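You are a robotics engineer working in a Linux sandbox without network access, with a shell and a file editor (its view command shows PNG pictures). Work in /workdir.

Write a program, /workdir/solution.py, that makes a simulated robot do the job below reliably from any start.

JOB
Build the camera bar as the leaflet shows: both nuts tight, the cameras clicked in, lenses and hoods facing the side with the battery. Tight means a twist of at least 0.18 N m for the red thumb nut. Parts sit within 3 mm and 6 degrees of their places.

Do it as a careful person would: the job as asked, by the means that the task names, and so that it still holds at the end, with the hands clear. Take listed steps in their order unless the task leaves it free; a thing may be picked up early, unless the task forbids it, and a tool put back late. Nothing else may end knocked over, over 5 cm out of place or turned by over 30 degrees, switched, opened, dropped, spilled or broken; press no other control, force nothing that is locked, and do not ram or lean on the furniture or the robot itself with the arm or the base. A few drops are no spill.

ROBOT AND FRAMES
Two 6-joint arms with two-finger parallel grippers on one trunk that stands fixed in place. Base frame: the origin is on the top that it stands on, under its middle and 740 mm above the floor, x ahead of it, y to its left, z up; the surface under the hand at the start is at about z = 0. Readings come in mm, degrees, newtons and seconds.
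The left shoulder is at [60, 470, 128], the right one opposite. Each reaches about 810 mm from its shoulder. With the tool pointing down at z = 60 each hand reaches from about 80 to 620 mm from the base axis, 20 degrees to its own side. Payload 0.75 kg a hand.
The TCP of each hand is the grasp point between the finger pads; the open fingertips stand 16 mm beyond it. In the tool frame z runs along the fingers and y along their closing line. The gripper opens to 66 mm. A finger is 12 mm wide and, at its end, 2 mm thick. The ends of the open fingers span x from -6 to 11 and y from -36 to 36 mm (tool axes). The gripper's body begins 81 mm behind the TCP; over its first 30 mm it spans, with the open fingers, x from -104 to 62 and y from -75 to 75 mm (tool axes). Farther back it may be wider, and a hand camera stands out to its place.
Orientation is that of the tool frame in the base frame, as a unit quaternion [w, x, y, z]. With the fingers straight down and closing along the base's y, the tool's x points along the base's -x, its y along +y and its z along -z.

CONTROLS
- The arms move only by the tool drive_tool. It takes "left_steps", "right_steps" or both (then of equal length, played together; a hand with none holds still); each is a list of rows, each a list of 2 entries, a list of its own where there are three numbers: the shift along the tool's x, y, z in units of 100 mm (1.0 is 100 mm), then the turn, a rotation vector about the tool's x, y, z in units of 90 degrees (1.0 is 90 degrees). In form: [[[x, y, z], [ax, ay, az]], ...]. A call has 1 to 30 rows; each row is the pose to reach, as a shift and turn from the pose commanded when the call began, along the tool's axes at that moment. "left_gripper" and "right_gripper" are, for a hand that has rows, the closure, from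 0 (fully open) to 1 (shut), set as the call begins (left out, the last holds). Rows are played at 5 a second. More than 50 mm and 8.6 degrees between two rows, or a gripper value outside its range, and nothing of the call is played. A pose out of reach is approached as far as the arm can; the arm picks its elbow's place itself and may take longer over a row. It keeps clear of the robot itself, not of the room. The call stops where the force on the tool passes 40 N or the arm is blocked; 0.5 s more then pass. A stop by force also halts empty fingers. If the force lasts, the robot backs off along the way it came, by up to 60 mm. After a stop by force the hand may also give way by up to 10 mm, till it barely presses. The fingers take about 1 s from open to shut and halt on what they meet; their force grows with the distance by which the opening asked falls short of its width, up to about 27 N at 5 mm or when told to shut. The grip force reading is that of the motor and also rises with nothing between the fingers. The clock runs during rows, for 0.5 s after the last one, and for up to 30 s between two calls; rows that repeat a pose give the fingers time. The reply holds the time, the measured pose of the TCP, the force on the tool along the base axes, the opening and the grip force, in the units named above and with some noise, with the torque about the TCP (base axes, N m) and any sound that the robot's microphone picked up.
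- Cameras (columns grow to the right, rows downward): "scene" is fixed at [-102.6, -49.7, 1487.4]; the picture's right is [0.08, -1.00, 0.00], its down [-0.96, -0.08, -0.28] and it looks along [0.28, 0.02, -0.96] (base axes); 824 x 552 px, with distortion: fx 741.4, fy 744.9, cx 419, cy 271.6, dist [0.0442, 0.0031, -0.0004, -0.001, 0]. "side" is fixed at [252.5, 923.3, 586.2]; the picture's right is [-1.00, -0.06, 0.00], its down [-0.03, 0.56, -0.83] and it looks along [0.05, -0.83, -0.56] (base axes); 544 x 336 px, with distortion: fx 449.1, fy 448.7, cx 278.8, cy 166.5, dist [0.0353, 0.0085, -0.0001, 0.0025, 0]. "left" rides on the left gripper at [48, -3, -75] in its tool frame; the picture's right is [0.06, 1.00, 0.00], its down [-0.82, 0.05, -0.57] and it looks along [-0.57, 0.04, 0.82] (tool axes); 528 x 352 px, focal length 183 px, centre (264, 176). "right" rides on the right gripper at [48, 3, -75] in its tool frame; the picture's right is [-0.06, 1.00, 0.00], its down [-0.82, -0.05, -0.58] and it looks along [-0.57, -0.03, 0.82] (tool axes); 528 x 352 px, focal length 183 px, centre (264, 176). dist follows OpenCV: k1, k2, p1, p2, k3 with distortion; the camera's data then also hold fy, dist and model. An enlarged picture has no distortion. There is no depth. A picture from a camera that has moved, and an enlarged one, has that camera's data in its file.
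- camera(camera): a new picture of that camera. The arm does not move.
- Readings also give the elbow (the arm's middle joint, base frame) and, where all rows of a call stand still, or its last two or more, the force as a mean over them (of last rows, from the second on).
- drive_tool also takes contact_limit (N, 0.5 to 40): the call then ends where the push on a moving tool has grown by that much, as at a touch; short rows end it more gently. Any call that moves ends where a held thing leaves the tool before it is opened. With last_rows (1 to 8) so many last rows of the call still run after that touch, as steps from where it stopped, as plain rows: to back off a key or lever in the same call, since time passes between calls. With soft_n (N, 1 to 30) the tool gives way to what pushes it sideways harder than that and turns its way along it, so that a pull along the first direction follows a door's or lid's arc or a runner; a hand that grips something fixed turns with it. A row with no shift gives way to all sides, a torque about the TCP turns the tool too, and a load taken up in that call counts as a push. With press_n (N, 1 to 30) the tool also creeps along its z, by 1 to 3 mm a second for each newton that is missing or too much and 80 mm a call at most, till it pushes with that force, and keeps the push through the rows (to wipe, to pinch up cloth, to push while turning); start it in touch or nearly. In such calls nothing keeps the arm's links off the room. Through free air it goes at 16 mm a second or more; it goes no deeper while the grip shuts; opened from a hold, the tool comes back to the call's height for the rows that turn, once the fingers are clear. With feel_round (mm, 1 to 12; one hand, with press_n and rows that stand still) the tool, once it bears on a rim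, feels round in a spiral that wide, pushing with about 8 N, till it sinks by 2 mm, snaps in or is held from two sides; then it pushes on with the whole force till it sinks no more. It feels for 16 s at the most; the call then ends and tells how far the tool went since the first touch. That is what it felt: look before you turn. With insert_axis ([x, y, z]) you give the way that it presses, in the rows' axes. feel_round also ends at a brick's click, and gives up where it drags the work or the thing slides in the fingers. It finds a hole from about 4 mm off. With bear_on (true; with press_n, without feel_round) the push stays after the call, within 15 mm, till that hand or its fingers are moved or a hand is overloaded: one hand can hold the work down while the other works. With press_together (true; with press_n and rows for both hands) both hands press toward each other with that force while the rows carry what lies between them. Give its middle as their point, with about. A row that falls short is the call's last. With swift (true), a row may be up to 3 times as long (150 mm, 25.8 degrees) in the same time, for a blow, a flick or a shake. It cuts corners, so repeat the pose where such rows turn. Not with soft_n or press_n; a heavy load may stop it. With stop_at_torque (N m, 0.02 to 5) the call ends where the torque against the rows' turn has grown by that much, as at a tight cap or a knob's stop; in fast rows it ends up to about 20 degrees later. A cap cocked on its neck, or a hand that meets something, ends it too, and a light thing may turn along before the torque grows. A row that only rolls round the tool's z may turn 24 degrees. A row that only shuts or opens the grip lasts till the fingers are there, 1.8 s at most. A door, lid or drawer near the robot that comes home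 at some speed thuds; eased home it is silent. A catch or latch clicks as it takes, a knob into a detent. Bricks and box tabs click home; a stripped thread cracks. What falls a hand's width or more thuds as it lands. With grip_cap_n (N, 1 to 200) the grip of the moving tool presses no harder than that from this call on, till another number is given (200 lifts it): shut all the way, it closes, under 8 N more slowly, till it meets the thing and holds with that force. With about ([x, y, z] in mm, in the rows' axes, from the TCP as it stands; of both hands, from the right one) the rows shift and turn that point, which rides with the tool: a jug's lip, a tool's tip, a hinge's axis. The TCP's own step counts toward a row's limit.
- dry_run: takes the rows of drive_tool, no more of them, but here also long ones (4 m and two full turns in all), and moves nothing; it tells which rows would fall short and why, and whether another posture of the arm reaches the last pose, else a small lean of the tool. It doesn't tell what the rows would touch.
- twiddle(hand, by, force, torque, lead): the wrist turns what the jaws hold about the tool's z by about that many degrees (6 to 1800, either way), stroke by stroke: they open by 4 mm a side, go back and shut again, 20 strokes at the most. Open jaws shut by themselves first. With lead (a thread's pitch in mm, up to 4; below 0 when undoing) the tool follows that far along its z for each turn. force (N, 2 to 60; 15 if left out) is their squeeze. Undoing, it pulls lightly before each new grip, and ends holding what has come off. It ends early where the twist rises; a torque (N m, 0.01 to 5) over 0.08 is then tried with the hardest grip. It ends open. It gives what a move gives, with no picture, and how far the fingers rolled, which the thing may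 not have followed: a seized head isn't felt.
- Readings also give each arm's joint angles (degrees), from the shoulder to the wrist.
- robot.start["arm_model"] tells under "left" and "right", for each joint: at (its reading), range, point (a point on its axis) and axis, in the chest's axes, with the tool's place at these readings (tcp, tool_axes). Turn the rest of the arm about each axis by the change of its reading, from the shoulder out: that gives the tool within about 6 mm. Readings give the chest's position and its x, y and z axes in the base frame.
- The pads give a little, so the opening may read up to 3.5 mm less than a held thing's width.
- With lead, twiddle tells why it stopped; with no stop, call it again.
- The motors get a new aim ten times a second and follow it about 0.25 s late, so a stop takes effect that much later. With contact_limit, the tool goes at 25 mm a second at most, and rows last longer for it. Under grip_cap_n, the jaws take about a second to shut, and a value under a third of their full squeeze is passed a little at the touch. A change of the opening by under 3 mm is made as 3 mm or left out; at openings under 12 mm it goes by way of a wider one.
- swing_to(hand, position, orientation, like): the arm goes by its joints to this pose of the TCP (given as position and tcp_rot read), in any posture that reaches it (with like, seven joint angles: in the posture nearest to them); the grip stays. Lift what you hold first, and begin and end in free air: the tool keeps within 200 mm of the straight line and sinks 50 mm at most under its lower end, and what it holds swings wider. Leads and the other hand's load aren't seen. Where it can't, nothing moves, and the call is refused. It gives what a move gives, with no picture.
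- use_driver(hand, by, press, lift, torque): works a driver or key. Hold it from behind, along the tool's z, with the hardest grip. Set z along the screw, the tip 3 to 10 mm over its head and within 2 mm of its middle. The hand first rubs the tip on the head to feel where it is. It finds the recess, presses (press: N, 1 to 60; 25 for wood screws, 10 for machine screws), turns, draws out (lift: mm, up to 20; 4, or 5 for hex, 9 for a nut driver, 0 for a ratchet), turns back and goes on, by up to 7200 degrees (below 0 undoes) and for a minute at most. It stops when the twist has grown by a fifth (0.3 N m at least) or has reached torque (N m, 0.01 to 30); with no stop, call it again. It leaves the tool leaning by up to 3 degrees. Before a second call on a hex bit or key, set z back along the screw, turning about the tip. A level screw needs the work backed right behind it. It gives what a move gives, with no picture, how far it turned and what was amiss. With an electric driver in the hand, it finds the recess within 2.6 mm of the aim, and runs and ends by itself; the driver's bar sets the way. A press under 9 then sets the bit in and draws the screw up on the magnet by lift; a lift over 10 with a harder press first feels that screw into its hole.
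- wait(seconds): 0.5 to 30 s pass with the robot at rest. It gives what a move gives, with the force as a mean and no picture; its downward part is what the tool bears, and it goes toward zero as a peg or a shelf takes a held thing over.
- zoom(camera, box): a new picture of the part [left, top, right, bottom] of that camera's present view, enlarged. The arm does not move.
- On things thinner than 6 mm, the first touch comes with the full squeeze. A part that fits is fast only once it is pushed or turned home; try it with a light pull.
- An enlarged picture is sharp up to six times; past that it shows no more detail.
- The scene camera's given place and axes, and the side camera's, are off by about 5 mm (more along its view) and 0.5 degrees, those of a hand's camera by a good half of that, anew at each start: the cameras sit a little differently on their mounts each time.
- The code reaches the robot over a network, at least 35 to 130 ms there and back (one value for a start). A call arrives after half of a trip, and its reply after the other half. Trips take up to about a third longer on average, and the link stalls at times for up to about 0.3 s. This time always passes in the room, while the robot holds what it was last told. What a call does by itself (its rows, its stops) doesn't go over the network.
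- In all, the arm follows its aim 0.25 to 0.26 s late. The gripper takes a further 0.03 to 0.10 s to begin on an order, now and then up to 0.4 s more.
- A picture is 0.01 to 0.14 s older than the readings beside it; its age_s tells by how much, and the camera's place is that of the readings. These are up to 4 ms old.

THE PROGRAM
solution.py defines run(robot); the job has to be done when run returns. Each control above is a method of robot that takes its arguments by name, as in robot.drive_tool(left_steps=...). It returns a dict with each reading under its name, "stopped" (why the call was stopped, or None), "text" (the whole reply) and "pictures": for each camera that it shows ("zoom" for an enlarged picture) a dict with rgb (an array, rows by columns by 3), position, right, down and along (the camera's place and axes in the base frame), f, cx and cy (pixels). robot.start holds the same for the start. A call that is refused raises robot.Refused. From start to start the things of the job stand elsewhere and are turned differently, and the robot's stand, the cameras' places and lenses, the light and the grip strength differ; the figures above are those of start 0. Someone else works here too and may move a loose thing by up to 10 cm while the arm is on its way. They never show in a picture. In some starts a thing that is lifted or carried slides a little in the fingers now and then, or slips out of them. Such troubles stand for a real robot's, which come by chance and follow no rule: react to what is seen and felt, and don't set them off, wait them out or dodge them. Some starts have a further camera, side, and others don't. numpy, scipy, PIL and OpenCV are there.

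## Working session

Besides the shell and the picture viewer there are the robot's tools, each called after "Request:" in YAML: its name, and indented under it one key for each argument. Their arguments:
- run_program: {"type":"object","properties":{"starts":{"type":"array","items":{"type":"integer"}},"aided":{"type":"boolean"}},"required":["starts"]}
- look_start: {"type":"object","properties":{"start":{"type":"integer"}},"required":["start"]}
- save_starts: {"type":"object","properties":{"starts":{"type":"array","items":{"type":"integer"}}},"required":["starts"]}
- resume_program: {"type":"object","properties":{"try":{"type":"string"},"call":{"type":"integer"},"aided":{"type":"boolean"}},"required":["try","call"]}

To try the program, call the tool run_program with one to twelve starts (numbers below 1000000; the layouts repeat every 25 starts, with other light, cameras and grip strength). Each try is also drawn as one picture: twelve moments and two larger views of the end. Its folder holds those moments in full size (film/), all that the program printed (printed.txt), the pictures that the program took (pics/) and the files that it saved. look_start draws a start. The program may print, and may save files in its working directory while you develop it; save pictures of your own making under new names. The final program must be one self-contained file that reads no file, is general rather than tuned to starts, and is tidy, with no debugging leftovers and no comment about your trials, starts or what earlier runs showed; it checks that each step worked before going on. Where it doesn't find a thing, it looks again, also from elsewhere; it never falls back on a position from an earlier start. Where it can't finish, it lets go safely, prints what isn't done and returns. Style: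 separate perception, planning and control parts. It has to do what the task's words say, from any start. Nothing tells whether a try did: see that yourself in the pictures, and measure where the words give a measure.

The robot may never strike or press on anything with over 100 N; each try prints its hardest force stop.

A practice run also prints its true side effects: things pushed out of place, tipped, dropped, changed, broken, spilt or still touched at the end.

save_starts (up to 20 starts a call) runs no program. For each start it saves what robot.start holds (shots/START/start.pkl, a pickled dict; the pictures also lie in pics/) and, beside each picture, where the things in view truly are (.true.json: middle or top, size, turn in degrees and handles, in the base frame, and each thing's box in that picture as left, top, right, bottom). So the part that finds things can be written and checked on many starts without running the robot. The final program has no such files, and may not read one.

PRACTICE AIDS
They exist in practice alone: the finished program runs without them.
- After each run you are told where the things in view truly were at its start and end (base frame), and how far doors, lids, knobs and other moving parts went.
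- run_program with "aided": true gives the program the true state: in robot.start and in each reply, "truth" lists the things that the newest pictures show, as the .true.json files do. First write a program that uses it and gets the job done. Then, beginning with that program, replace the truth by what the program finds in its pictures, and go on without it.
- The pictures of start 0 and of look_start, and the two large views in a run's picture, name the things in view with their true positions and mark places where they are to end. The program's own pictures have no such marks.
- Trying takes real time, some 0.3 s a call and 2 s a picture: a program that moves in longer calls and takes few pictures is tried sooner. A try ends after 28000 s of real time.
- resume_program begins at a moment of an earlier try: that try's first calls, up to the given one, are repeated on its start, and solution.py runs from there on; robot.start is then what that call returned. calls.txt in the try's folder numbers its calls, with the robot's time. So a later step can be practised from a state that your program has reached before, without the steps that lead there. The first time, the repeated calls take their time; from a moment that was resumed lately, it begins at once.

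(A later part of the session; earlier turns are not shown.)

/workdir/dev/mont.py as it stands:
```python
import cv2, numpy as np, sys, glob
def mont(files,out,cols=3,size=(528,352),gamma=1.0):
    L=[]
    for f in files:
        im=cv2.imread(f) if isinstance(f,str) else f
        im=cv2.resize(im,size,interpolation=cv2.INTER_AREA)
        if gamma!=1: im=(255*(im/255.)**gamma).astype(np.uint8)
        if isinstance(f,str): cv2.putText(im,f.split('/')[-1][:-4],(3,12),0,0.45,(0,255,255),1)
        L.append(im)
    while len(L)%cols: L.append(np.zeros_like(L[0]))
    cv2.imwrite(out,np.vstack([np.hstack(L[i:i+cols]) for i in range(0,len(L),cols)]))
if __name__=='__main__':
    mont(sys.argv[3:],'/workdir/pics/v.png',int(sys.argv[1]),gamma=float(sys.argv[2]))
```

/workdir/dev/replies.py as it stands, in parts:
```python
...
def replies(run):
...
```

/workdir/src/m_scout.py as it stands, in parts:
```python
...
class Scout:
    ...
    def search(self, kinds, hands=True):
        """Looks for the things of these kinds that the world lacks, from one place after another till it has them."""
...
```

```bash
cd /workdir; awk '$1>=818 && $1<=980' runs/034_start8/log.txt | grep -v -E "neighbour|spots|settle|  red |  foot |review|refine" | cut -c1-170; ls runs/034_start8/dbg | awk '$1>="0830" && $1<="0980"' | tr '\n' ' '
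```

```text
 818 == checkpoint hood sim 1557 s, real 1925 s, cpu 153 s
 818   plan hood [305.17 -192.26 17.5] right cost 0.8 last tilt 10/10 end [412 -43 175] w 58.8
 818   plan hood [382.74 -317.85 17.52] right cost 0.8 last tilt 9/10 end [412 -43 175] w 58.8
 818   plan hood [300.93 -333.06 17.61] right cost 0.8 last tilt 9/10 end [412 -43 175] w 58.8
 818   travel right [19 -10 126 11 65 80] 3
 821   inspect hood 0.87 111.91 [-0.12 0.21 0.42 0.21 0.08 -0.06]
 821   plan hood [300.83 -332.9 17.92] right cost 0.9 last tilt 10/10 end [412 -43 175] w 58.8
 824   inspect hood 0.87 114.63 [0.1 -0.04 -0.11 0.28 0.16 0.02]
 827   grip 58.00 58.80 [-0.08 -0.84 -0.03 -0.03 -0.13 -0.21]
 830   held 0.85 167.50 [-1.25 0.34 0.02 -0.1 -0.24 0.06]
 830   travel right [30 9 87 53 64 94] 3
 832   shown 0.84 [2.55 1.17 -1.45 -0.11 0.26 -0.06]
 832    wall 1 7043 -0.00 0.47
 832   plan hood [397.55 -100.89 267.28] right cost 0.3 last tilt -/10 end [412 -43 175] w 58.8
 832   travel right [48 41 27 7 103 143] 2
 833 == checkpoint over hood sim 1580 s, real 1947 s, cpu 155 s
 835   held 0.85 176.08 [-0.02 0 -0.01 0.06 0.02 -0.06]
 835   build 0.76 293.35 [0.4 1.16 -0.49 0.26 0.08 0.12]
 835   line up 0.64 0.37
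 843   landed [0 0] [0.48 -0.65 -0.61] [10.3 10.3 8.4]
 844   landed [0 0] [0.5 0.4 -1.89] [2.7 1.8 11.8]
 846   landed [-0.8 -0.4] [-0.41 0.9 -1.88] [9.4 11.2 7]
 847   landed [-0.8 -0.4] [-0.03 -0.6 -1.57] [9.8 10.7 9.7]
 849   landed [-1.2 0.8] [-1.95 1.63 -1.98] [8.3 10.1 5.8]
 850   landed [-1.2 0.8] [-1.85 1.32 -1.81] [8.8 9.9 8.1]
 853   landed [-1.2 -0.8] [-1.11 0.38 -1.84] [10.3 11.7 6.7]
 854   landed [-1.2 -0.8] [-1.31 -0.6 -1.94] [8.3 10.3 7.9]
 862   landed [1.6 -0.8] [1.82 -1.56 -0.57] [9.6 9.8 7.1]
 863   landed [1.6 -0.8] [1.03 -0.02 -9.6] [10.8 12.2 4.5]
 867   held 0.86 97.20 [-0.44 -0.08 -0.3 0.35 -3.21 0.14]
 867   build 0.76 325.20 [-0.02 -0.45 0.15 -0.14 -0.04 0.03]
 867   down [1.74 1.51 0.93 -2.95 0.52 -0.03] [9.5 10.6 7.3]
 871   build 0.76 332.72 [-0.18 0.03 -0.09 0.1 0.06 0.04]
 871   seat 0.87 109.58 [-1.04 1.23 1.25 0.5 -1.38 -0.19]
 871 == checkpoint hood sim 1640 s, real 2034 s, cpu 158 s
 871   plan hood [305.17 -192.26 17.5] right cost 0.3 last tilt 0/0 end [303 -39 174] w 58.8
 871   plan hood [382.74 -317.85 17.52] right cost 0.6 last tilt 0/0 end [303 -39 174] w 58.8
 871   travel right [48 6 106 0 69 -25] 3
 875   inspect hood 0.85 139.74 [-0.17 0.2 0.12 -0.16 0.01 0.07]
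 875    wall 0 1880 0.37 0.43
 875   plan hood [305.01 -192.02 17.62] right cost 0.4 last tilt 0/0 end [303 -39 174] w 58.8
 878   inspect hood 0.83 144.36 [-0.04 -0.02 0.02 -0.11 0.04 -0.05]
 878    wall 0 2653 0.40 0.43
 882   grip 58.00 58.80 [-0.1 -0.22 -1.14 -0.05 0.25 -0.13]
 885   held 0.79 146.37 [-1.19 0.4 0.66 -0.41 -0.29 -0.12]
 885    wall 0 6349 0.50 0.46
 885   travel right [60 30 46 0 103 -27] 4
 886 == checkpoint over hood sim 1666 s, real 2064 s, cpu 159 s
 888   held 0.79 140.39 [0 -0.03 0.06 0.01 -0.3 -0.1]
 888   build 0.55 405.00 [0.07 -0.54 1.73 -0.16 -0.04 -0.1]
 888   line up 0.43 0.33
 894   landed [0 0] [-0.7 0.3 3.76] [4.5 10 10.4]
 895   landed [0 0] [-0.57 0.1 0.28] [0.9 5.3 17.3]
 896     ! drive_tool None ['heard: thud']
 903   landed [0.8 -0.4] [1.34 0.28 -6.22] [4.6 9.1 2.5]
 907   held 0.81 114.66 [1.83 0.02 -0.07 0.02 8.58 0.09]
 907   build 0.70 399.97 [0.69 0.37 -0.3 -0.05 -0.15 -0.02]
 907   down [1.08 -0.68 -5.75 -9.46 0.97 -0.67] [6.3 11.4 4.5]
 911   build 0.71 468.67 [-0.24 -0.3 0.08 0.03 0.09 0.06]
 911   seat 0.52 129.50 [0.92 5.33 -6.6 -6.85 1.67 -0.48]
 911 MISHAP the hood does not sit right 
 912   travel right [8 -5 35 0 30 0] 2
 928   found hood 1.08 [371 -265.34 17.5] [0 -0 1]
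 928 == checkpoint hood sim 1707 s, real 2121 s, cpu 164 s
 928   plan hood [302 -45.64 182.12] right cost 0.8 last tilt 7/0 end [304 -37 175] w 58.8
 928   travel right [59 21 53 2 99 152] 2
 931   inspect hood 0.46 134.18 [-13.11 -3.53 -0.36 -0.37 -0.03 0.17]
 931   askew 0.37 129.05 [-16.94 5.09 0.82 -5.55 -13.26 -1.59]
 931 MISHAP the hood is not where it was 
 932   travel right [8 -5 35 0 30 0] 2
 948   found hood 0.96 [182.77 -104.61 13.5] [-0 -0 1]
 948 == checkpoint hood sim 1726 s, real 2143 s, cpu 167 s
 948   plan hood [371 -265.34 17.5] right cost 1.2 last tilt 4/4 end [304 -37 175] w 58.8
 948   plan hood [182.77 -104.61 13.5] right cost 5.3 relay tilt 14/15 end [370 -360 4] w 58.8
 948   travel right [35 3 109 -2 63 21] 2
 951   inspect hood 0.73 154.06 [1.59 0.27 0.29 -0.09 0.12 0.01]
 951    wall 1 3419 0.42 0.44
 951   plan hood [372.62 -265.05 17.79] right cost 1.9 last tilt 4/5 end [304 -37 175] w 58.8
 954   inspect hood 0.86 143.95 [0.07 -0.04 0.13 -0.05 -0.41 -0.06]
 954    wall 0 4546 0.45 0.44
 956   grip 58.00 58.80 [0.28 0.89 0.07 0.17 -0.18 -0.03]
 959   held 0.78 132.90 [-0.73 0.45 0.78 -0.21 -1.36 0]
 959    wall 0 7929 0.51 0.44
 959   travel right [59 27 51 2 99 -28] 3
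 960 == checkpoint over hood sim 1750 s, real 2165 s, cpu 169 s
 962   held 0.77 140.37 [0.41 -0.09 -0.31 -0.18 1.23 -0.07]
 962   build 0.68 426.40 [0.35 -0.92 0.36 0.08 -0.26 -0.09]
 962   line up 1.87 1.67
 968   landed [0 0] [0.6 0.07 -4.95] [6.5 11.1 4.2]
 972   held 0.76 106.62 [0.07 0.09 -0.02 -0.13 0.27 0.02]
 972   build 0.65 396.51 [0.04 -0.14 -0.24 0.01 -0.03 -0.01]
 972   down [2.49 0.04 -4.18 -1.07 -0.16 -0.55] [5 9.6 3.5]
 976   build 0.65 447.23 [-0.3 0.03 -0.02 -0.05 0.07 0.01]
 976   seat 0.44 120.66 [4.83 0.24 4.89 -0.53 3.85 -0.72]
 976 MISHAP the hood is not at its place 
 977   travel right [8 -5 35 0 30 0] 2
0830_held.jpg 0832_show.jpg 0835_aim.jpg 0867_aim.jpg 0871_seat.jpg 0875_see.jpg 0878_see.jpg 0885_held.jpg 0888_aim.jpg 0907_aim.jpg 0911_seat.jpg 0931_see.jpg 0951_see.jpg 0954_see.jpg 0959_held.jpg 0962_aim.jpg 0972_aim.jpg 0976_seat.jpg 
```

```bash
cd /workdir; d=runs/034_start8/dbg; python3 dev/mont.py 3 1 $d/0835_aim.jpg $d/0871_seat.jpg $d/0885_held.jpg $d/0888_aim.jpg $d/0907_aim.jpg $d/0911_seat.jpg; awk '$1>=721 && $1<=818' runs/034_start8/log.txt | grep -v -E "neighbour|spots|settle|  red |  foot |review|refine|inspect|plan" | cut -c1-150
```

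```text
 721 == checkpoint camera sim 1394 s, real 1736 s, cpu 141 s
 721   travel left [-8 -5 35 0 30 0] 2
 722   travel right [8 -5 132 32 77 -137] 2
 732   grip 51.00 52.00 [-0.46 -0.07 -0.59 -0.2 -0.05 0.12]
 735   held 0.81 99.95 [-1.64 0.37 0.81 -0.07 0.28 -0]
 735   travel right [3 7 85 87 73 69] 3
 738   shown 0.86 [2.37 1.97 -0.11 0.49 0.11 0.21]
 738   travel right [37 20 109 -39 89 -38] 3
 742   held 0.85 101.89 [-0 0.11 -0.08 -0.03 0.01 -0.01]
 748   travel right [13 -4 112 0 72 102] 3
 759   grip 51.00 52.00 [0.84 0.39 1.96 0.35 -0.38 -0.02]
 762   held 0.84 78.77 [-1.06 0.38 -0.42 0.25 -0.07 0.03]
 762   travel right [60 28 54 1 98 -27] 3
 764 == checkpoint over camera sim 1476 s, real 1814 s, cpu 146 s
 766   held 0.84 63.52 [0.03 -0.14 0.29 -0.02 -0 0.01]
 766   build 0.73 401.70 [0.01 -0.38 1.25 -0.29 -0.35 0.29]
 766   line up 3.80 1.41
 769   held 0.84 64.19 [-0.01 -0 0 0.01 -0.03 0]
 769   build 0.75 396.44 [0.12 0.08 -0.15 -0.03 0.01 -0.01]
 769   line up 1.34 0.74
 777   landed [0 0] [-1.06 0.43 -4.52] [5.3 10.6 3.2]
 780   held 0.81 40.19 [0.06 0.02 0.08 -0.04 0.1 -0.03]
 780   build 0.74 384.34 [0.01 0.16 -0.14 -0.04 0.05 -0.03]
 780   down [0.39 0.14 1.27 -0.07 0.02 -0.63] [1 3 14.5]
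 781   pressed 16 [302.24 -45.47 191.22] [2.8 5.3 20.3]
 782     ! drive_tool None ['heard: snap']
 782   pressed 24 [301.93 -44.87 190.06] [1.2 4.1 28.1]
 783   eased [302.45 -44.87 190.41] [-1 -2.4 7.4]
 786 == checkpoint camera sim 1505 s, real 1856 s, cpu 149 s
 786   travel right [27 2 139 43 78 -147] 3
 796   grip 51.00 52.00 [-0.61 -1.13 -0.23 -0.17 -0.08 0.11]
 799   held 0.86 101.04 [-2.08 0.28 1.23 -0.1 0.2 -0.01]
 799   travel right [14 5 89 83 58 50] 2
 802   shown 0.84 [1.04 3.73 3.55 -0.25 0.14 -0.07]
 802   travel right [66 -6 115 29 31 140] 4
 803 == checkpoint over camera sim 1536 s, real 1888 s, cpu 152 s
 805   held 0.85 92.96 [0.01 0.22 0.01 -0.12 0.07 -0.08]
 805   build 0.72 178.10 [-2.64 -0.46 -0.73 0.1 0.04 0.06]
 805   line up 1.96 0.15
 808   landed [0 0] [1.38 0.41 -2.7] [-0.4 0.6 2.8]
 809   landed [0 0] [0.96 -0.37 -6.59] [1.2 -0.5 2.6]
 812   held 0.86 114.72 [0.02 -0.05 -0.02 0.01 -0.06 0.05]
 812   build 0.78 191.96 [1.98 -0.35 0.13 -0.26 0.1 -0.02]
 812   down [0.34 0.44 1.87 0.47 0.2 0] [-1.8 -1.4 5.4]
 813   pressed 16 [192.36 -43.87 175.93] [-1.9 -3.2 17.1]
 814     ! drive_tool None ['heard: snap']
 814   pressed 24 [191.52 -42.08 174.29] [-3.2 -7.8 24.8]
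 815   eased [191.86 -45.81 174.96] [-2.2 -0.6 3.5]
 818 == checkpoint hood sim 1557 s, real 1925 s, cpu 153 s
 818   travel right [19 -10 126 11 65 80] 3
```

View /workdir/pics/v.png

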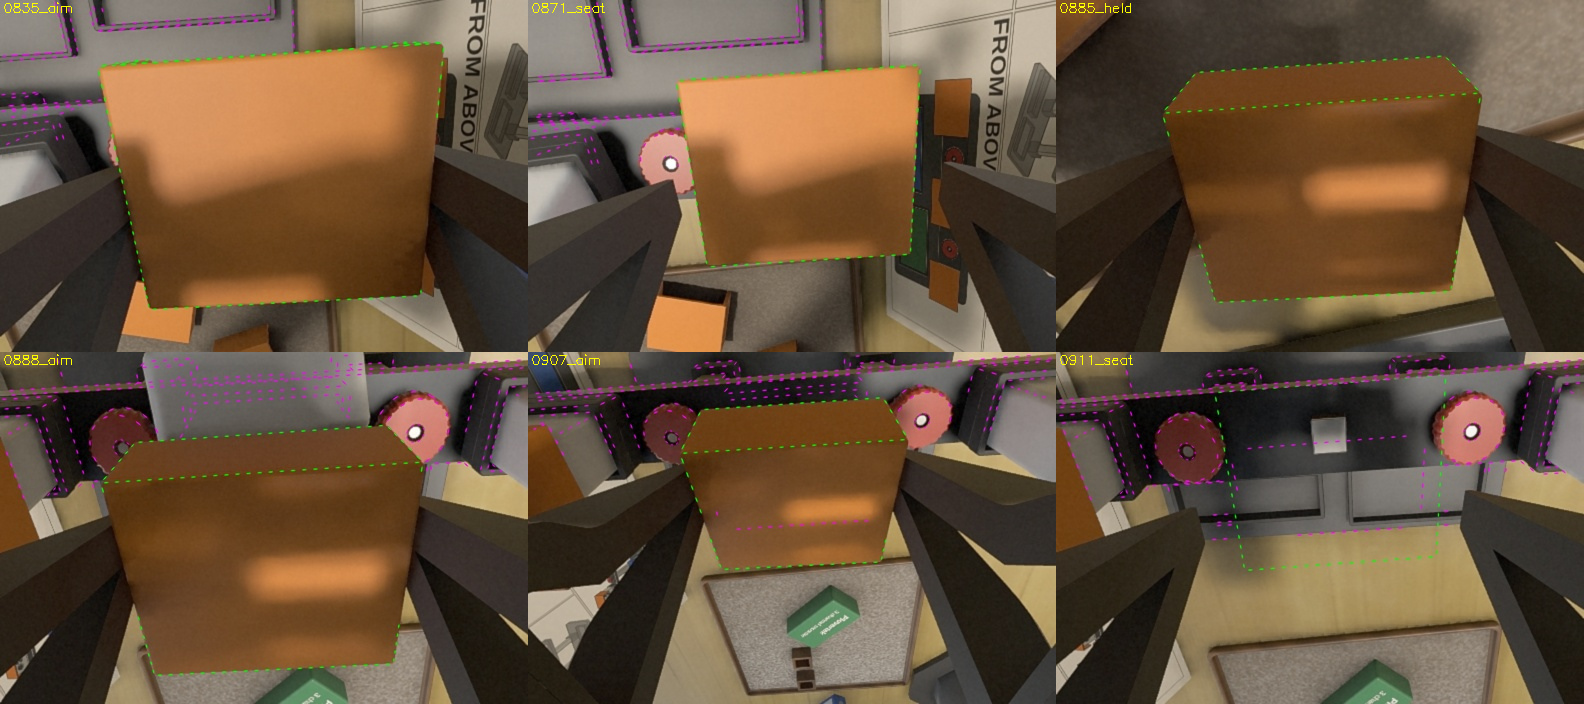

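```bash
cd /workdir; d=runs/034_start8/dbg; ls $d | awk '$1>="0560" && $1<="0830"' | grep -E "aim|seat" | tr '\n' ' '; python3 dev/mont.py 3 1 $d/0766_aim.jpg $d/0780_aim.jpg $d/0805_aim.jpg $d/0812_aim.jpg $d/0835_aim.jpg $d/0888_aim.jpg; awk '$1>=764 && $1<=888' runs/034_start8/log.txt | grep -E "refine|build" | cut -c1-150; ls runs/034_start8/pics | awk '$1>="764"' | head -5; ls runs/034_start8/
```

```text
0566_aim.jpg 0569_aim.jpg 0606_aim.jpg 0610_seat.jpg 0626_aim.jpg 0638_aim.jpg 0642_seat.jpg 0705_aim.jpg 0714_aim.jpg 0766_aim.jpg 0769_aim.jpg 0780_aim.jpg 0805_aim.jpg 0812_aim.jpg  766   build 0.73 401.70 [0.01 -0.38 1.25 -0.29 -0.35 0.29]
 766   refine rail 7 0.76 322.66 [0.12 -0.03 0.13 0 -0.31 -0.01]
 766   refine foot 1 0.76 63.55 [-0.3 0.08 -0.04 0.03 -0.03 -0.17]
 766   refine cradle 1 0.71 98.72 [-0.04 -0.1 -0.04 -0.04 -0.03 0.05]
 769   build 0.75 396.44 [0.12 0.08 -0.15 -0.03 0.01 -0.01]
 769   refine rail 7 0.76 316.72 [0.01 -0.04 0.02 -0.08 -0.02 0.01]
 769   refine foot 1 0.76 62.53 [0.02 0.04 -0.04 -0.01 -0.04 -0.04]
 769   refine cradle 1 0.70 92.29 [-0 -0.04 -0.07 0.01 -0.04 -0.03]
 780   build 0.74 384.34 [0.01 0.16 -0.14 -0.04 0.05 -0.03]
 780   refine rail 7 0.76 308.30 [-0.01 0 0.02 0.06 0.02 -0]
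 780   refine foot 1 0.77 58.24 [0.02 0 -0.04 0.07 0.01 0.11]
 780   refine cradle 1 0.74 92.36 [-0.09 -0.22 -0.07 -0.03 -0.03 0.22]
 805   build 0.72 178.10 [-2.64 -0.46 -0.73 0.1 0.04 0.06]
 805   refine rail 8 0.71 131.44 [-0.02 0.12 0.01 0.14 0.01 0.03]
 805   refine foot 1 0.77 47.84 [0.04 -0.09 0.01 0.08 0.03 -0.1]
 805   refine cradle 1 0.73 81.81 [-0 -0.11 0.02 -0.2 0.01 -0.04]
 812   build 0.78 191.96 [1.98 -0.35 0.13 -0.26 0.1 -0.02]
 812   refine rail 8 0.77 128.34 [0.06 -0.24 -0.03 -0.04 -0.09 -0.13]
 812   refine foot 1 0.78 68.09 [-0.05 0.2 -0.03 0.05 -0.03 0.14]
 812   refine cradle 1 0.80 80.83 [0.01 -0.01 -0.02 -0.04 -0.01 0.04]
 835   build 0.76 293.35 [0.4 1.16 -0.49 0.26 0.08 0.12]
 835   refine rail 9 0.62 88.18 [-0.17 0.01 0.02 -0.01 0.07 0.07]
 835   refine foot 1 0.82 203.81 [-0.03 -0.01 -0.02 -0.09 -0.01 -0.11]
 835   refine camera 1 0.00 0.00 [0 0 0 0 0 0]
 867   build 0.76 325.20 [-0.02 -0.45 0.15 -0.14 -0.04 0.03]
 867   refine rail 9 0.60 97.84 [-0.05 -0.02 0.01 -0.03 0.07 -0.19]
 867   refine foot 1 0.82 226.00 [-0 -0.04 -0.03 -0.06 0.03 0.07]
 867   refine camera 1 0.00 0.00 [0 0 0 0 0 0]
 871   build 0.76 332.72 [-0.18 0.03 -0.09 0.1 0.06 0.04]
 871   refine rail 9 0.62 109.11 [-0.15 -0.02 0.01 0.09 0.06 0.1]
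 871   refine foot 1 0.83 221.71 [-0.06 0.03 -0.01 -0.13 0.03 -0.1]
 888   build 0.55 405.00 [0.07 -0.54 1.73 -0.16 -0.04 -0.1]
 888   refine rail 10 0.56 361.22 [-0 -0.03 0.02 -0.03 0.14 0.02]
 888   refine foot 1 0.51 42.06 [0.12 0.11 -0.03 -0.02 0.01 0]
 888   refine camera 1 0.21 7.30 [0.25 0.09 0 -0 0.01 -0.02]
770_left.json
770_left.png
771_zoom.json
771_zoom.png
781_right.json
calls.txt
dbg
film
film.png
lags.txt
log.txt
pics
printed.txt
replies.txt
solution.py
state
```

View /workdir/pics/v.png

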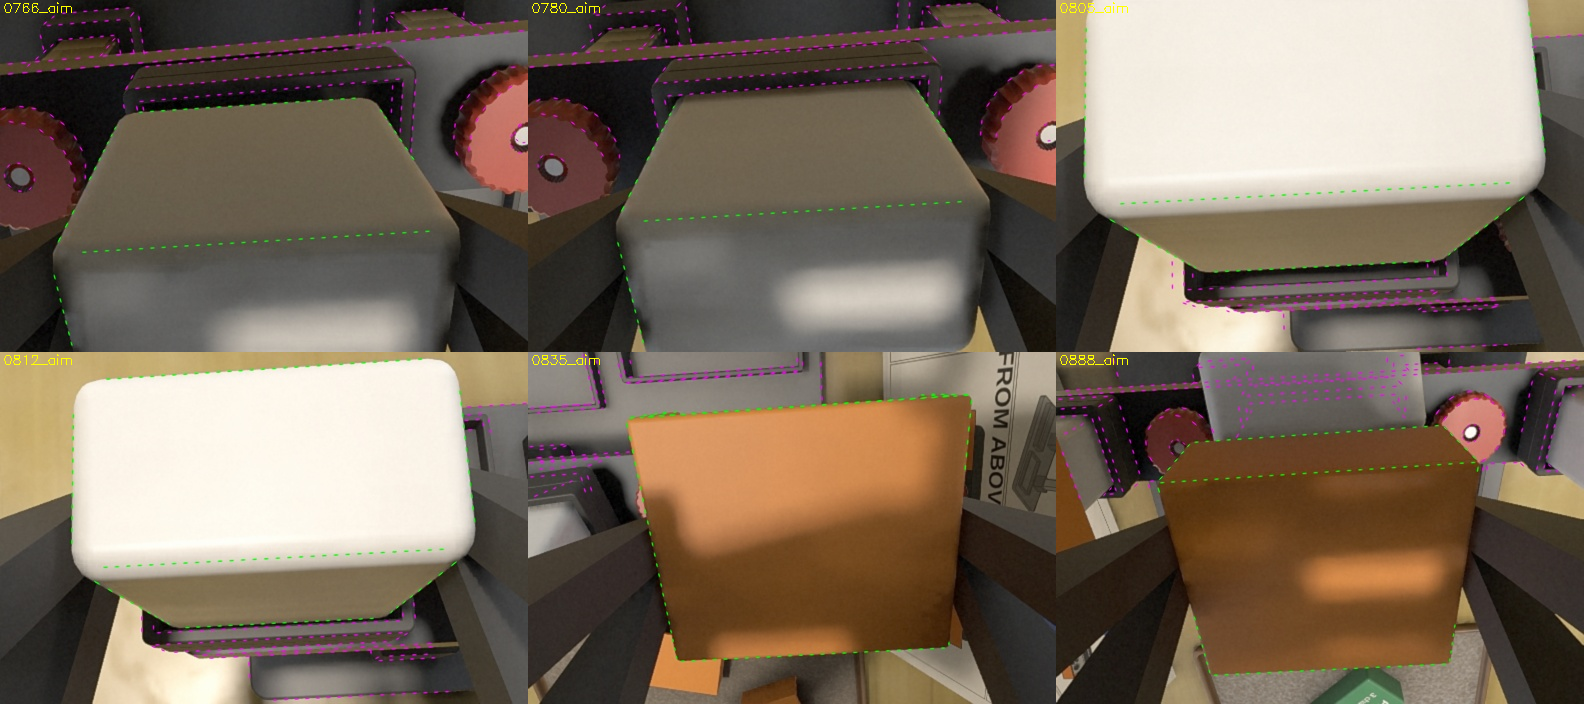

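```bash
cd /workdir; ls runs/034_start8/pics | grep png | sort -n | awk -F_ '$1>=785 && $1<=850' | tr '\n' ' '; python3 - <<'E'
import re
L=open('runs/034_start8/replies.txt').read().split('\n')
for i in range(0,len(L)-1,2):
    n=int(L[i].split()[0])
    if 777<=n<=835 and ('drive' in L[i] or 'swing' in L[i]):
        r=L[i+1]
        g=lambda k: re.search(k+r': (\[.*?\]|[-\d.]+)',r).group(1)
        print(L[i][:70], g('time'), g('right_position'), g('right_joint angles'), g('right_wrist_force'), g('right_width'))
E
```

```text
785_zoom.png 791_right.png 792_zoom.png 796_zoom.png 799_right.png 800_zoom.png 805_right.png 806_zoom.png 809_right.png 810_zoom.png 812_right.png 813_zoom.png 819_right.png 820_zoom.png 823_right.png 824_zoom.png 826_right.png 827_zoom.png 837_right.png 838_zoom.png 847_right.png 848_zoom.png 850_right.png 777 drive_tool {}  1490.3 [306.4, -43.2, 194.9] [60.2, 27.3, 0.0, 57.4, -0.5, 94.3, -24.6] [5.3, 10.6, 3.2] 51.0
778 drive_tool {}  1493.1 [306.6, -42.2, 191.5] [60.2, 27.6, 0.0, 57.7, -0.5, 93.9, -24.0] [1.0, 3.0, 14.5] 51.0
781 drive_tool {'press_n': 16, 'insert_axis': [0.002465581731694712, - 1496.1 [306.6, -41.9, 191.2] [60.2, 27.3, 0.0, 58.1, -0.4, 93.3, -24.0] [2.8, 5.3, 20.3] 51.0
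782 drive_tool {'press_n': 24, 'insert_axis': [0.002465581731694712, - 1498.3 [306.4, -41.3, 190.2] [60.3, 26.3, 0.0, 60.1, -0.3, 91.1, -23.9] [1.2, 4.1, 28.1] 51.0
783 drive_tool {'press_n': 1, 'insert_axis': [0.002465581731694712, -0 1500.5 [306.8, -41.3, 190.4] [60.2, 27.5, 0.0, 58.0, -0.4, 93.3, -23.9] [-1.0, -2.4, 7.4] 51.0
784 drive_tool {'grip_cap_n': 200.0, 'right_gripper': 0.07575757575757 1502.0 [306.8, -40.7, 182.2] [60.3, 28.4, 0.0, 58.1, -0.4, 93.4, -23.9] [-2.2, -3.5, -0.1] 61.0
785 drive_tool {}  1504.2 [308.9, -40.9, 195.3] [60.1, 29.5, 0.0, 53.8, -0.4, 97.2, -24.1] [-6.1, -9.4, -4.1] 61.0
786 swing_to {'hand': 'right', 'position': [310.373670657284, -43.1020 1505.0 [310.0, -41.9, 195.7] [59.9, 29.5, 0.0, 53.7, -0.4, 97.3, -24.1] [-2.6, -4.2, -3.6] 61.0
787 drive_tool {'right_gripper': 0.0757575757575758}  1510.4 [158.2, -275.9, 72.4] [26.7, 0.3, 0.0, 138.8, 41.4, 77.5, -144.6] [5.2, 2.1, -1.5] 61.0
790 drive_tool {'right_gripper': 0.0757575757575758}  1513.3 [127.1, -255.2, 52.0] [37.8, -2.4, 0.0, 143.7, 44.9, 66.0, -139.2] [5.2, 3.4, -2.5] 61.0
793 drive_tool {}  1516.3 [100.1, -240.9, 19.3] [44.9, 3.4, 0.0, 147.0, 52.7, 57.4, -143.5] [2.1, 0.6, 3.1] 61.0
794 drive_tool {}  1517.5 [97.2, -242.1, 18.0] [45.5, 3.6, 0.0, 147.0, 52.3, 57.4, -142.9] [0.2, 0.0, 2.9] 61.0
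795 drive_tool {}  1518.7 [97.7, -242.1, 18.1] [45.2, 3.6, 0.0, 147.1, 52.7, 57.4, -143.4] [0.5, 1.0, 1.7] 61.0
796 drive_tool {'grip_cap_n': 200.0, 'right_gripper': 1.0}  1520.2 [97.5, -242.2, 18.1] [45.2, 3.6, 0.0, 147.2, 52.7, 57.4, -143.7] [1.9, 1.3, 2.5] 51.0
797 drive_tool {}  1522.6 [99.0, -242.1, 53.9] [45.0, -4.5, 0.0, 145.7, 48.6, 63.0, -135.6] [0.3, -0.7, -5.8] 51.0
800 drive_tool {}  1529.9 [500.3, -190.3, 368.4] [13.9, 5.6, 0.0, 88.3, 81.4, 57.0, 52.5] [-6.8, -0.7, -3.0] 51.0
801 drive_tool {}  1530.7 [500.5, -190.4, 368.6] [13.9, 5.6, 0.0, 88.2, 81.4, 57.0, 52.5] [-6.5, -2.6, -3.8] 51.0
803 drive_tool {}  1536.3 [195.5, -42.5, 194.9] [66.2, -6.1, 0.0, 115.3, 29.1, 29.8, 141.3] [0.3, 0.7, 2.1] 51.0
806 drive_tool {}  1538.3 [195.3, -44.1, 188.7] [66.5, -5.9, 0.0, 116.2, 28.5, 28.8, 141.8] [1.5, 0.9, 2.2] 51.0
807 drive_tool {}  1539.5 [193.3, -42.2, 189.2] [66.7, -5.9, 0.0, 116.2, 29.4, 28.4, 140.9] [-0.4, -1.2, 0.6] 51.0
808 drive_tool {}  1541.5 [194.8, -41.7, 183.6] [66.5, -5.3, 0.0, 116.8, 30.7, 27.6, 139.5] [-0.4, 0.6, 2.8] 51.0
809 drive_tool {}  1543.3 [194.2, -42.6, 179.7] [66.7, -5.2, 0.0, 117.4, 30.8, 26.7, 139.4] [1.2, -0.5, 2.6] 51.0
810 drive_tool {}  1545.0 [195.4, -42.8, 178.1] [66.3, -5.0, 0.0, 117.6, 32.4, 26.6, 137.7] [-1.8, -1.4, 5.4] 51.0
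813 drive_tool {'press_n': 16, 'insert_axis': [-0.715380536241647, 0.0 1548.1 [195.7, -40.6, 177.0] [66.3, -5.0, 0.0, 118.8, 36.4, 24.1, 133.9] [-1.9, -3.2, 17.1] 51.0
814 drive_tool {'press_n': 24, 'insert_axis': [-0.715380536241647, 0.0 1550.3 [194.9, -38.9, 175.3] [66.5, -5.0, 0.0, 120.2, 41.3, 21.6, 129.1] [-3.2, -7.8, 24.8] 51.0
815 drive_tool {'press_n': 1, 'insert_axis': [-0.715380536241647, 0.00 1552.4 [195.3, -42.4, 176.0] [66.4, -5.0, 0.0, 118.2, 33.3, 25.6, 136.9] [-2.2, -0.6, 3.5] 51.0
816 drive_tool {'grip_cap_n': 200.0, 'right_gripper': 0.07575757575757 1554.4 [194.7, -42.6, 175.9] [66.3, -5.0, 0.0, 118.2, 33.6, 25.9, 136.6] [-0.7, -1.0, -1.5] 61.0
817 drive_tool {}  1556.6 [195.2, -70.7, 190.6] [64.0, -10.7, 0.0, 121.5, 33.9, 28.9, 135.3] [2.3, 6.0, -0.2] 61.0
818 swing_to {'hand': 'right', 'position': [195.86122221559938, -71.04 1557.4 [195.7, -70.9, 190.6] [63.9, -10.8, 0.0, 121.5, 34.0, 28.9, 135.1] [1.3, 3.0, 0.5] 61.0
819 drive_tool {'right_gripper': 0.0}  1561.6 [313.9, -352.1, 110.8] [18.5, -10.5, 0.0, 125.3, 10.0, 65.0, 83.1] [5.7, 1.9, -1.7] 66.0
822 drive_tool {'right_gripper': 0.0}  1563.9 [310.1, -344.4, 65.3] [20.1, -5.6, 0.0, 130.1, 11.2, 55.8, 82.3] [0.2, 0.1, 3.8] 66.0
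825 drive_tool {}  1566.9 [308.5, -337.9, 24.3] [21.2, 0.2, 0.0, 133.3, 13.3, 46.9, 80.7] [1.2, 0.0, 3.2] 66.0
826 drive_tool {}  1568.1 [307.1, -337.6, 23.2] [21.4, 0.2, 0.0, 133.6, 13.3, 46.7, 80.7] [1.5, 0.2, 3.7] 66.0
827 drive_tool {'grip_cap_n': 200.0, 'right_gripper': 1.0}  1569.7 [307.1, -337.5, 22.7] [21.4, 0.2, 0.0, 133.7, 13.3, 46.5, 80.7] [-0.3, -1.0, 7.4] 58.0
828 drive_tool {}  1572.3 [306.8, -336.9, 58.9] [21.5, -5.1, 0.0, 131.0, 11.9, 53.8, 82.8] [0.1, 0.5, -4.6] 58.0
831 drive_tool {}  1576.9 [402.2, -107.7, 266.7] [30.1, 8.5, 0.0, 87.4, 52.4, 63.9, 95.8] [-6.1, -3.8, -2.0] 58.0
833 drive_tool {}  1579.9 [416.7, -44.7, 226.7] [48.0, 41.7, 0.0, 26.7, 5.6, 102.3, 145.5] [-8.9, -10.1, -6.4] 58.0
```

```bash
cd /workdir; r=034_start25; grep MISHAP runs/$r/log.txt | cut -c1-100;  grep "checkpoint" runs/$r/log.txt | cut -c1-40 | tail -18 | tr '\n' ';'; echo; n=$(grep -n "MISHAP the hood" runs/$r/log.txt | head -1 | cut -d: -f1); sed -n "$((n-45)),$((n+110))p" runs/$r/log.txt | grep -v -E "neighbour|spots|settle|  red |  foot |review|refine (rail|foot)|wall" | cut -c1-150
```

```text
 106 MISHAP the camera could not be used as it was held 
1077 MISHAP the hood does not sit right 
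1097 MISHAP the hood is not where it was 
1154 MISHAP the hood is not where it was 
1181 MISHAP the hood is not where the hand should have it 
1213 MISHAP the hood is not where it was 
1263 MISHAP the hood is not as it was 
1294 MISHAP the hood cannot be taken as it lies 
1370 MISHAP the hood does not sit right 
1500 MISHAP the hood does not go in 
1652 MISHAP the hood does not sit right 
1677 MISHAP the fingers did not shut on the hood 
1025 == checkpoint over hood sim 1885 s,;1041 == checkpoint hood sim 1906 s, real;1053 == checkpoint over hood sim 1926 s,;1091 == checkpoint hood sim 1969 s, real;1111 == checkpoint hood sim 1992 s, real;1126 == checkpoint over hood sim 2032 s,;1148 == checkpoint hood sim 2062 s, real;1168 == checkpoint hood sim 2087 s, real;1196 == checkpoint hood sim 2128 s, real;1227 == checkpoint hood sim 2181 s, real;1278 == checkpoint hood sim 2272 s, real;1309 == checkpoint hood sim 2317 s, real;1329 == checkpoint over hood sim 2362 s,;1384 == checkpoint hood sim 2429 s, real;1397 == checkpoint over hood sim 2451 s,;1515 == checkpoint hood sim 2653 s, real;1516 == checkpoint over hood sim 2662 s,;1667 == checkpoint hood sim 2903 s, real;
1044   plan hood [394.86 -212.58 17.53] right cost 0.7 last tilt 9/10 end [363 -11 174] w 58.8
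1047   inspect hood 0.72 163.41 [0.05 0.07 -0.26 -0.14 -0.19 -0.01]
1049   grip 58.00 58.80 [-0.4 -0.1 -0.74 -0.01 0.09 -0.03]
1052   held 0.67 189.21 [-2.68 0.35 0.73 0.07 -0.15 0.03]
1052   travel right [55 41 26 6 104 -35] 3
1053 == checkpoint over hood sim 1926 s, real 2412 s, cpu 146 s
1055   held 0.68 187.05 [0 0.03 -0.01 -0.03 -0.04 0.05]
1055   build 0.71 467.46 [-0.33 0.48 1.04 -0.05 -0.07 -0.16]
1055   refine camera 1 0.75 11.02 [0.02 -0.4 -0 0 0.02 0.01]
1055   line up 0.42 0.37
1063   landed [0 0] [0.88 -0.66 -0.82] [9.9 14 8.1]
1064   landed [0 0] [-0.63 1.67 -10.87] [2.1 3.5 4.6]
1068   held 0.67 178.83 [-0.33 0.04 -0.04 -0.28 -1.55 -0.03]
1068   build 0.72 431.91 [0.23 0.01 -0.09 -0.16 -0.08 -0.03]
1068   refine camera 1 0.73 9.26 [0.09 -0.13 -0 -0 0.01 -0]
1068   down [1.57 -2.37 22.95 3.98 -1.42 0.31] [4.5 6.6 14.3]
1069   pressed 12 [361.78 -12.33 219.98] [-1.2 -1.7 10.5]
1070   eased [361.13 -13.53 219.97] [-5.9 -9.7 1.5]
1072   held 0.63 160.88 [-0.47 0.09 -0.01 -0.4 -2.01 -0.05]
1072   build 0.72 418.69 [-0.06 0.09 0.02 0.15 -0.04 -0.02]
1072   refine camera 1 0.70 7.63 [-0.13 0.14 0 -0.01 -0.01 0]
1072   down [0.52 -2.66 21.76 6.29 -1.18 0.47] [-5.9 -9.7 1.5]
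1073     ! drive_tool None ['heard: thud']
1077   build 0.74 434.80 [-0.05 0.12 -0.61 0.15 0.01 0.02]
1077   seat 0.52 140.91 [-3.54 -1.37 -5.31 3.18 0.77 1.04]
1077 MISHAP the hood does not sit right 
1078   travel right [8 -5 35 0 30 0] 2
1091 == checkpoint hood sim 1969 s, real 2480 s, cpu 152 s
1091   plan hood [359.09 -12.39 182.57] right cost 1.4 last tilt 13/10 end [364 -11 175] w 58.8
1091   travel right [53 37 27 9 106 144] 2
1094   inspect hood 0.43 114.59 [0.86 0.23 1.01 0 -0.01 0.76]
1094   askew 0.56 116.31 [-17.71 -1.1 6.46 0.54 -3.58 0.5]
1094   plan hood [340.55 -13.62 189] right cost 5.2 last tilt 18/15 end [364 -11 175] w 49.5
1094   travel right [67 28 41 -15 99 61] 2
1097   inspect hood 0.49 134.73 [-6.08 -20.37 -1.57 -0.08 1.12 0.15]
1097   askew 0.36 139.50 [-2.5 -4.99 15.53 5.05 -4.21 6.21]
1097 MISHAP the hood is not where it was 
1098   travel right [8 -5 35 0 30 0] 2
1111   found hood 0.76 [396.71 -138.11 29.39] [-1 0 -0]
1111 == checkpoint hood sim 1992 s, real 2509 s, cpu 160 s
1111   plan hood [440.26 -368.48 17.49] right cost 0.8 last tilt 10/10 end [364 -11 175] w 58.8
1111   plan hood [396.71 -138.11 29.39] right cost 14.1 relay tilt 0/0 end [342 -247 33] w 49.5
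1111   travel right [21 15 94 -8 77 -49] 2
1114   inspect hood 0.86 113.24 [0.35 -0.02 0.45 -0.35 -0.06 0.37]
1114   plan hood [440.6 -368.42 17.95] right cost 0.9 last tilt 10/10 end [364 -11 175] w 58.8
1117   inspect hood 0.86 149.24 [0.06 -0.09 0.47 -0.03 -0.33 -0.04]
1121   grip 58.00 58.80 [0.65 -0.1 0.06 0.12 -0.22 -0.01]
1124   held 0.84 155.84 [-0.85 0.35 1.47 -0.1 0.07 -0.17]
1124   travel right [55 44 21 6 107 146] 3
1126 == checkpoint over hood sim 2032 s, real 2549 s, cpu 168 s
1128   held 0.86 166.59 [0.11 0.14 0.06 -0.08 0.06 -0.08]
1128   build 0.74 297.56 [0.22 1.29 -0.45 -0.03 0.11 -0.01]
1128   refine camera 1 0.00 0.00 [0 0 0 0 0 0]
1128   line up 3.16 0.39
1131   held 0.84 157.05 [-0.19 -0.19 -0.39 -0.02 0.05 0.03]
1131   build 0.75 315.23 [-0.75 -0.04 1.39 -0 -0.06 -0.06]
1131   refine camera 1 0.00 0.00 [0 0 0 0 0 0]
1131   line up 2.40 0.25
1135   landed [0 0] [1.54 1.03 -1.72] [8.9 13.4 7.8]
1136   landed [0 0] [0.86 1.06 -1.49] [4.8 8.1 3]
1140   landed [-0.4 -0.4] [-0.66 0.27 -4.68] [10.2 14.5 5.7]
1144   held 0.86 124.33 [0.04 0.12 0.41 0.02 -0.22 -0.04]
1144   build 0.72 336.55 [-0.8 -0.47 -0.35 0.01 0.06 -0.01]
1144   refine camera 1 0.00 0.00 [0 0 0 0 0 0]
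1144   down [0.81 1.94 -0.39 -0.21 -0.26 0.74] [8.1 13.9 6.5]
1148   build 0.73 386.02 [0.23 0.37 -0.78 0.12 0.04 0.01]
1148   seat 0.86 139.46 [0.82 1.66 -0.02 -1.1 -0.39 0.78]
1148 == checkpoint hood sim 2062 s, real 2595 s, cpu 174 s
1148   plan hood [396.71 -138.11 29.39] right cost 14.2 relay tilt 0/0 end [377 -372 33] w 49.5
1148   travel right [45 23 78 -0 79 5] 3
1151   inspect hood 0.60 131.13 [-4.42 0.93 -2.77 1.36 -0.95 -0.43]
1151   askew 0.61 134.83 [-12.03 7.79 2.23 5.12 0.64 0.72]
1151   plan hood [392.23 -137.09 26.26] right cost 14.7 relay tilt 1/0 end [377 -352 33] w 49.5
1154   inspect hood 0.47 135.65 [-0.36 -0.53 -0.44 0.69 -0.13 -0.63]
1154   askew 0.56 143.43 [-4.91 0.01 8.88 6.71 -3.16 0.95]
1154 MISHAP the hood is not where it was 
1155   travel right [8 -5 35 0 30 0] 2
1168   found hood 0.77 [391.93 -134.57 24.74] [-0 1 -0]
1168 == checkpoint hood sim 2087 s, real 2636 s, cpu 189 s
1168   plan hood [391.93 -134.57 24.74] right cost 9.1 relay tilt 4/4 end [162 93 25] w 58.8
1168   travel right [46 29 69 0 87 5] 2
1171   inspect hood 0.59 149.72 [-2.37 -0.54 -0.09 -0.78 1.31 -0.67]
1171   askew 0.60 156.59 [-6.36 -1.94 6.02 0.81 0.6 -0.54]
1171   plan hood [389.46 -134.99 25.02] right cost 9.3 relay tilt 6/4 end [162 93 25] w 58.8
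1174   inspect hood 0.49 139.55 [-4.73 4.32 1.94 0.45 -0.48 0.1]
1174   askew 0.69 144.27 [-0.67 -2.72 -3.92 5.56 -2.66 0.29]
1178   grip 59.30 58.80 [0.01 0.01 -0.53 -0.12 0.01 0.23]
1181   held 0.47 141.27 [-2.75 1.07 -7.96 0.53 -17.23 -1.45]
1181 MISHAP the hood is not where the hand should have it 
1183   travel right [8 -5 35 0 30 0] 2
1196 == checkpoint hood sim 2128 s, real 2688 s, cpu 195 s
1196   plan hood [416.05 -420.41 805.65] right cost 8.1 relay tilt -/5 end [162 93 25] w 58.8
1196   travel right [30 3 42 12 17 23] 2
1198   shown 0.34 [-10.23 -13.75 7.68 -5.28 0.26 0.03]
```

```bash
cd /workdir; d=runs/034_start25/dbg; ls $d | awk '$1>="1040" && $1<="1080"' | tr '\n' ' '; python3 dev/mont.py 3 1 $d/1044_see.jpg $d/1047_see.jpg $d/1052_held.jpg $d/1055_aim.jpg $d/1068_aim.jpg $d/1077_seat.jpg;  awk '$1>=1041 && $1<=1056' runs/034_start25/log.txt | cut -c1-150; cat src/c_vision.py | sed -n '/^def shows/,$p'
```

```text
1041_seat.jpg 1044_see.jpg 1047_see.jpg 1052_held.jpg 1055_aim.jpg 1068_aim.jpg 1072_aim.jpg 1077_seat.jpg 1041   build 0.73 317.21 [-0.26 -0.43 0.4 -0.31 0.3 0.05]
1041   refine rail 9 0.67 127.87 [-0.01 -0.08 -0.01 -0.31 -0.01 0.15]
1041   refine foot 1 0.76 182.46 [-0 0.03 -0 0.05 -0.1 -0.06]
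1041   seat 0.77 149.34 [0.56 0.08 1.31 -0.39 0.38 0.4]
1041 == checkpoint hood sim 1906 s, real 2393 s, cpu 145 s
1041   plan hood [440.26 -368.48 17.49] right cost 0.6 last tilt 10/10 end [363 -11 174] w 58.8
1041   plan hood [395.85 -212.39 17.32] right cost 0.6 last tilt 9/10 end [363 -11 174] w 58.8
1041   travel right [33 20 86 8 80 -126] 3
1044   inspect hood 0.74 157.51 [-0.94 -0.22 0.03 -0.13 -0.2 0.07]
1044    wall 1 4626 0.06 0.37
1044    neighbour tray 0.78 60.66 [1.21 -1.38 2.44 -0.02 0.01 0.45]
1044   plan hood [394.86 -212.58 17.53] right cost 0.7 last tilt 9/10 end [363 -11 174] w 58.8
1047   inspect hood 0.72 163.41 [0.05 0.07 -0.26 -0.14 -0.19 -0.01]
1047    wall 1 5508 0.06 0.35
1047    neighbour tray 0.77 58.22 [1.97 -0.41 0.02 0.02 -0.01 0.02]
1048    settle [-0.16 0.86 0.97 0.25 0.03 -0.06]
1049   grip 58.00 58.80 [-0.4 -0.1 -0.74 -0.01 0.09 -0.03]
1052   held 0.67 189.21 [-2.68 0.35 0.73 0.07 -0.15 0.03]
1052    wall 1 10135 -0.00 0.43
1052   travel right [55 41 26 6 104 -35] 3
1053 == checkpoint over hood sim 1926 s, real 2412 s, cpu 146 s
1055   held 0.68 187.05 [0 0.03 -0.01 -0.03 -0.04 0.05]
1055   build 0.71 467.46 [-0.33 0.48 1.04 -0.05 -0.07 -0.16]
1055   refine rail 10 0.71 353.82 [0.01 -0.16 0.08 -0.34 0.03 0.02]
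1055   refine foot 1 0.75 105.19 [-0.04 0.21 -0.14 -0.05 -0.02 -0.04]
1055   refine camera 1 0.75 11.02 [0.02 -0.4 -0 0 0.02 0.01]
1055   line up 0.42 0.37
1056    settle [-0.23 -0.17 2.75 0.48 -0.54 0.02]
def shows(view, kind, fit):
    """Whether a fit is good enough to be a thing of its kind; a knurled nut may be told by its colour instead."""
    if kind is not NUT or fit.score > 0.62:
        return fit.score > 0.5
    redness, body = tints(view.image)[..., 0], view.silhouette(kind.shape, fit.pose, -2)
    for shape, pose in view.blockers:
        body &= ~view.silhouette(shape, pose)
    log("   red", (redness[body] > np.percentile(redness, 20) + 0.3).mean() if body.any() else None)  # DEV
    return fit.score > 0.2 and body.any() and (redness[body] > np.percentile(redness, 20) + 0.3).mean() > 0.7


def spots_in_view(kind, pose, view, others=()):
    """The pixels of those of a kind's spots that face the camera with nothing in their way."""
    points, normals = apply(pose, kind.spots[:, 0] + kind.spots[:, 1]), kind.spots[:, 1] @ pose[:3, :3].T
    pixels, depth = view.project(points)
    facing = (unit(view.pose[:3, 3] - points) * normals).sum(axis=1) > 0.3
    return pixels[facing & (depth > 0) & view.inside(pixels, 3) & ~view.hidden(points, others)]


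def spot_votes(kind, pose, view, others=()):
    """For each lookalike, 1 if the view shows its spots, -1 if it shows the plain body there, else 0."""
    votes = np.zeros(len(kind.lookalikes))
    body = view.silhouette(kind.shape, pose, -1)
    if not len(kind.spots) or not body.any():
        return votes
    hue = np.r_[COLOURS[kind.colour][:2], 0.0]
    tone = (tints(cv2.GaussianBlur(view.image, (0, 0), 1.5)) @ (unit(hue) / 0.22 if hue.any() else Z / 0.9)).astype(np.float32)
    seen = [view.sample(pixels, tone) if len(pixels) > 1 else np.zeros(0)
            for pixels in (spots_in_view(kind, pose @ alike, view, others) for alike in kind.lookalikes)]
    for k, tones in enumerate(seen):
        if len(tones):
            plain = np.percentile(tone[body], 70) if hue.any() else np.concatenate(seen).max()
            votes[k] = 1 if np.median(tones) < plain - 1 else -1
            log("   spots", kind.name, k, plain - tones)  # DEV
    return votes


def wall_votes(kind, pose, view):
    """For each lookalike of a hood, 1 if the view shows its back wall, -1 if it shows the background there, else 0."""
    redness, free = tints(cv2.GaussianBlur(view.image, (0, 0), 1.0))[..., 0], np.ones(view.size[::-1], bool)
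    for shape, at in view.blockers:
        free &= ~view.silhouette(shape, at, 2)
    inner, outer = ([view.silhouette(kind.shape, pose @ alike, grow) for alike in kind.lookalikes] for grow in (-3, 3))
    votes = np.zeros(2)
    for k in (0, 1):
        wall, roof = inner[k] & ~outer[1 - k] & free, inner[0] & inner[1] & free
        beside = (cv2.dilate(wall.astype(np.uint8), np.ones((41, 41))) > 0) & ~outer[0] & ~outer[1] & free
        if min(wall.sum(), roof.sum(), beside.sum()) > 400:
            own, body = (np.median(redness[part]) - np.median(redness[beside]) for part in (wall, roof))
            log("   wall", k, wall.sum(), own, body)  # DEV
            votes[k] = (body > 0.15) * (int(own > 0.7 * body) - int(own < 0.35 * body))
    return votes


def votes_in(view, kind, pose, others=()):
    """How well each of a kind's lookalikes suits a view."""
    return wall_votes(kind, pose, view) if kind is HOOD else spot_votes(kind, pose, view, others)
```

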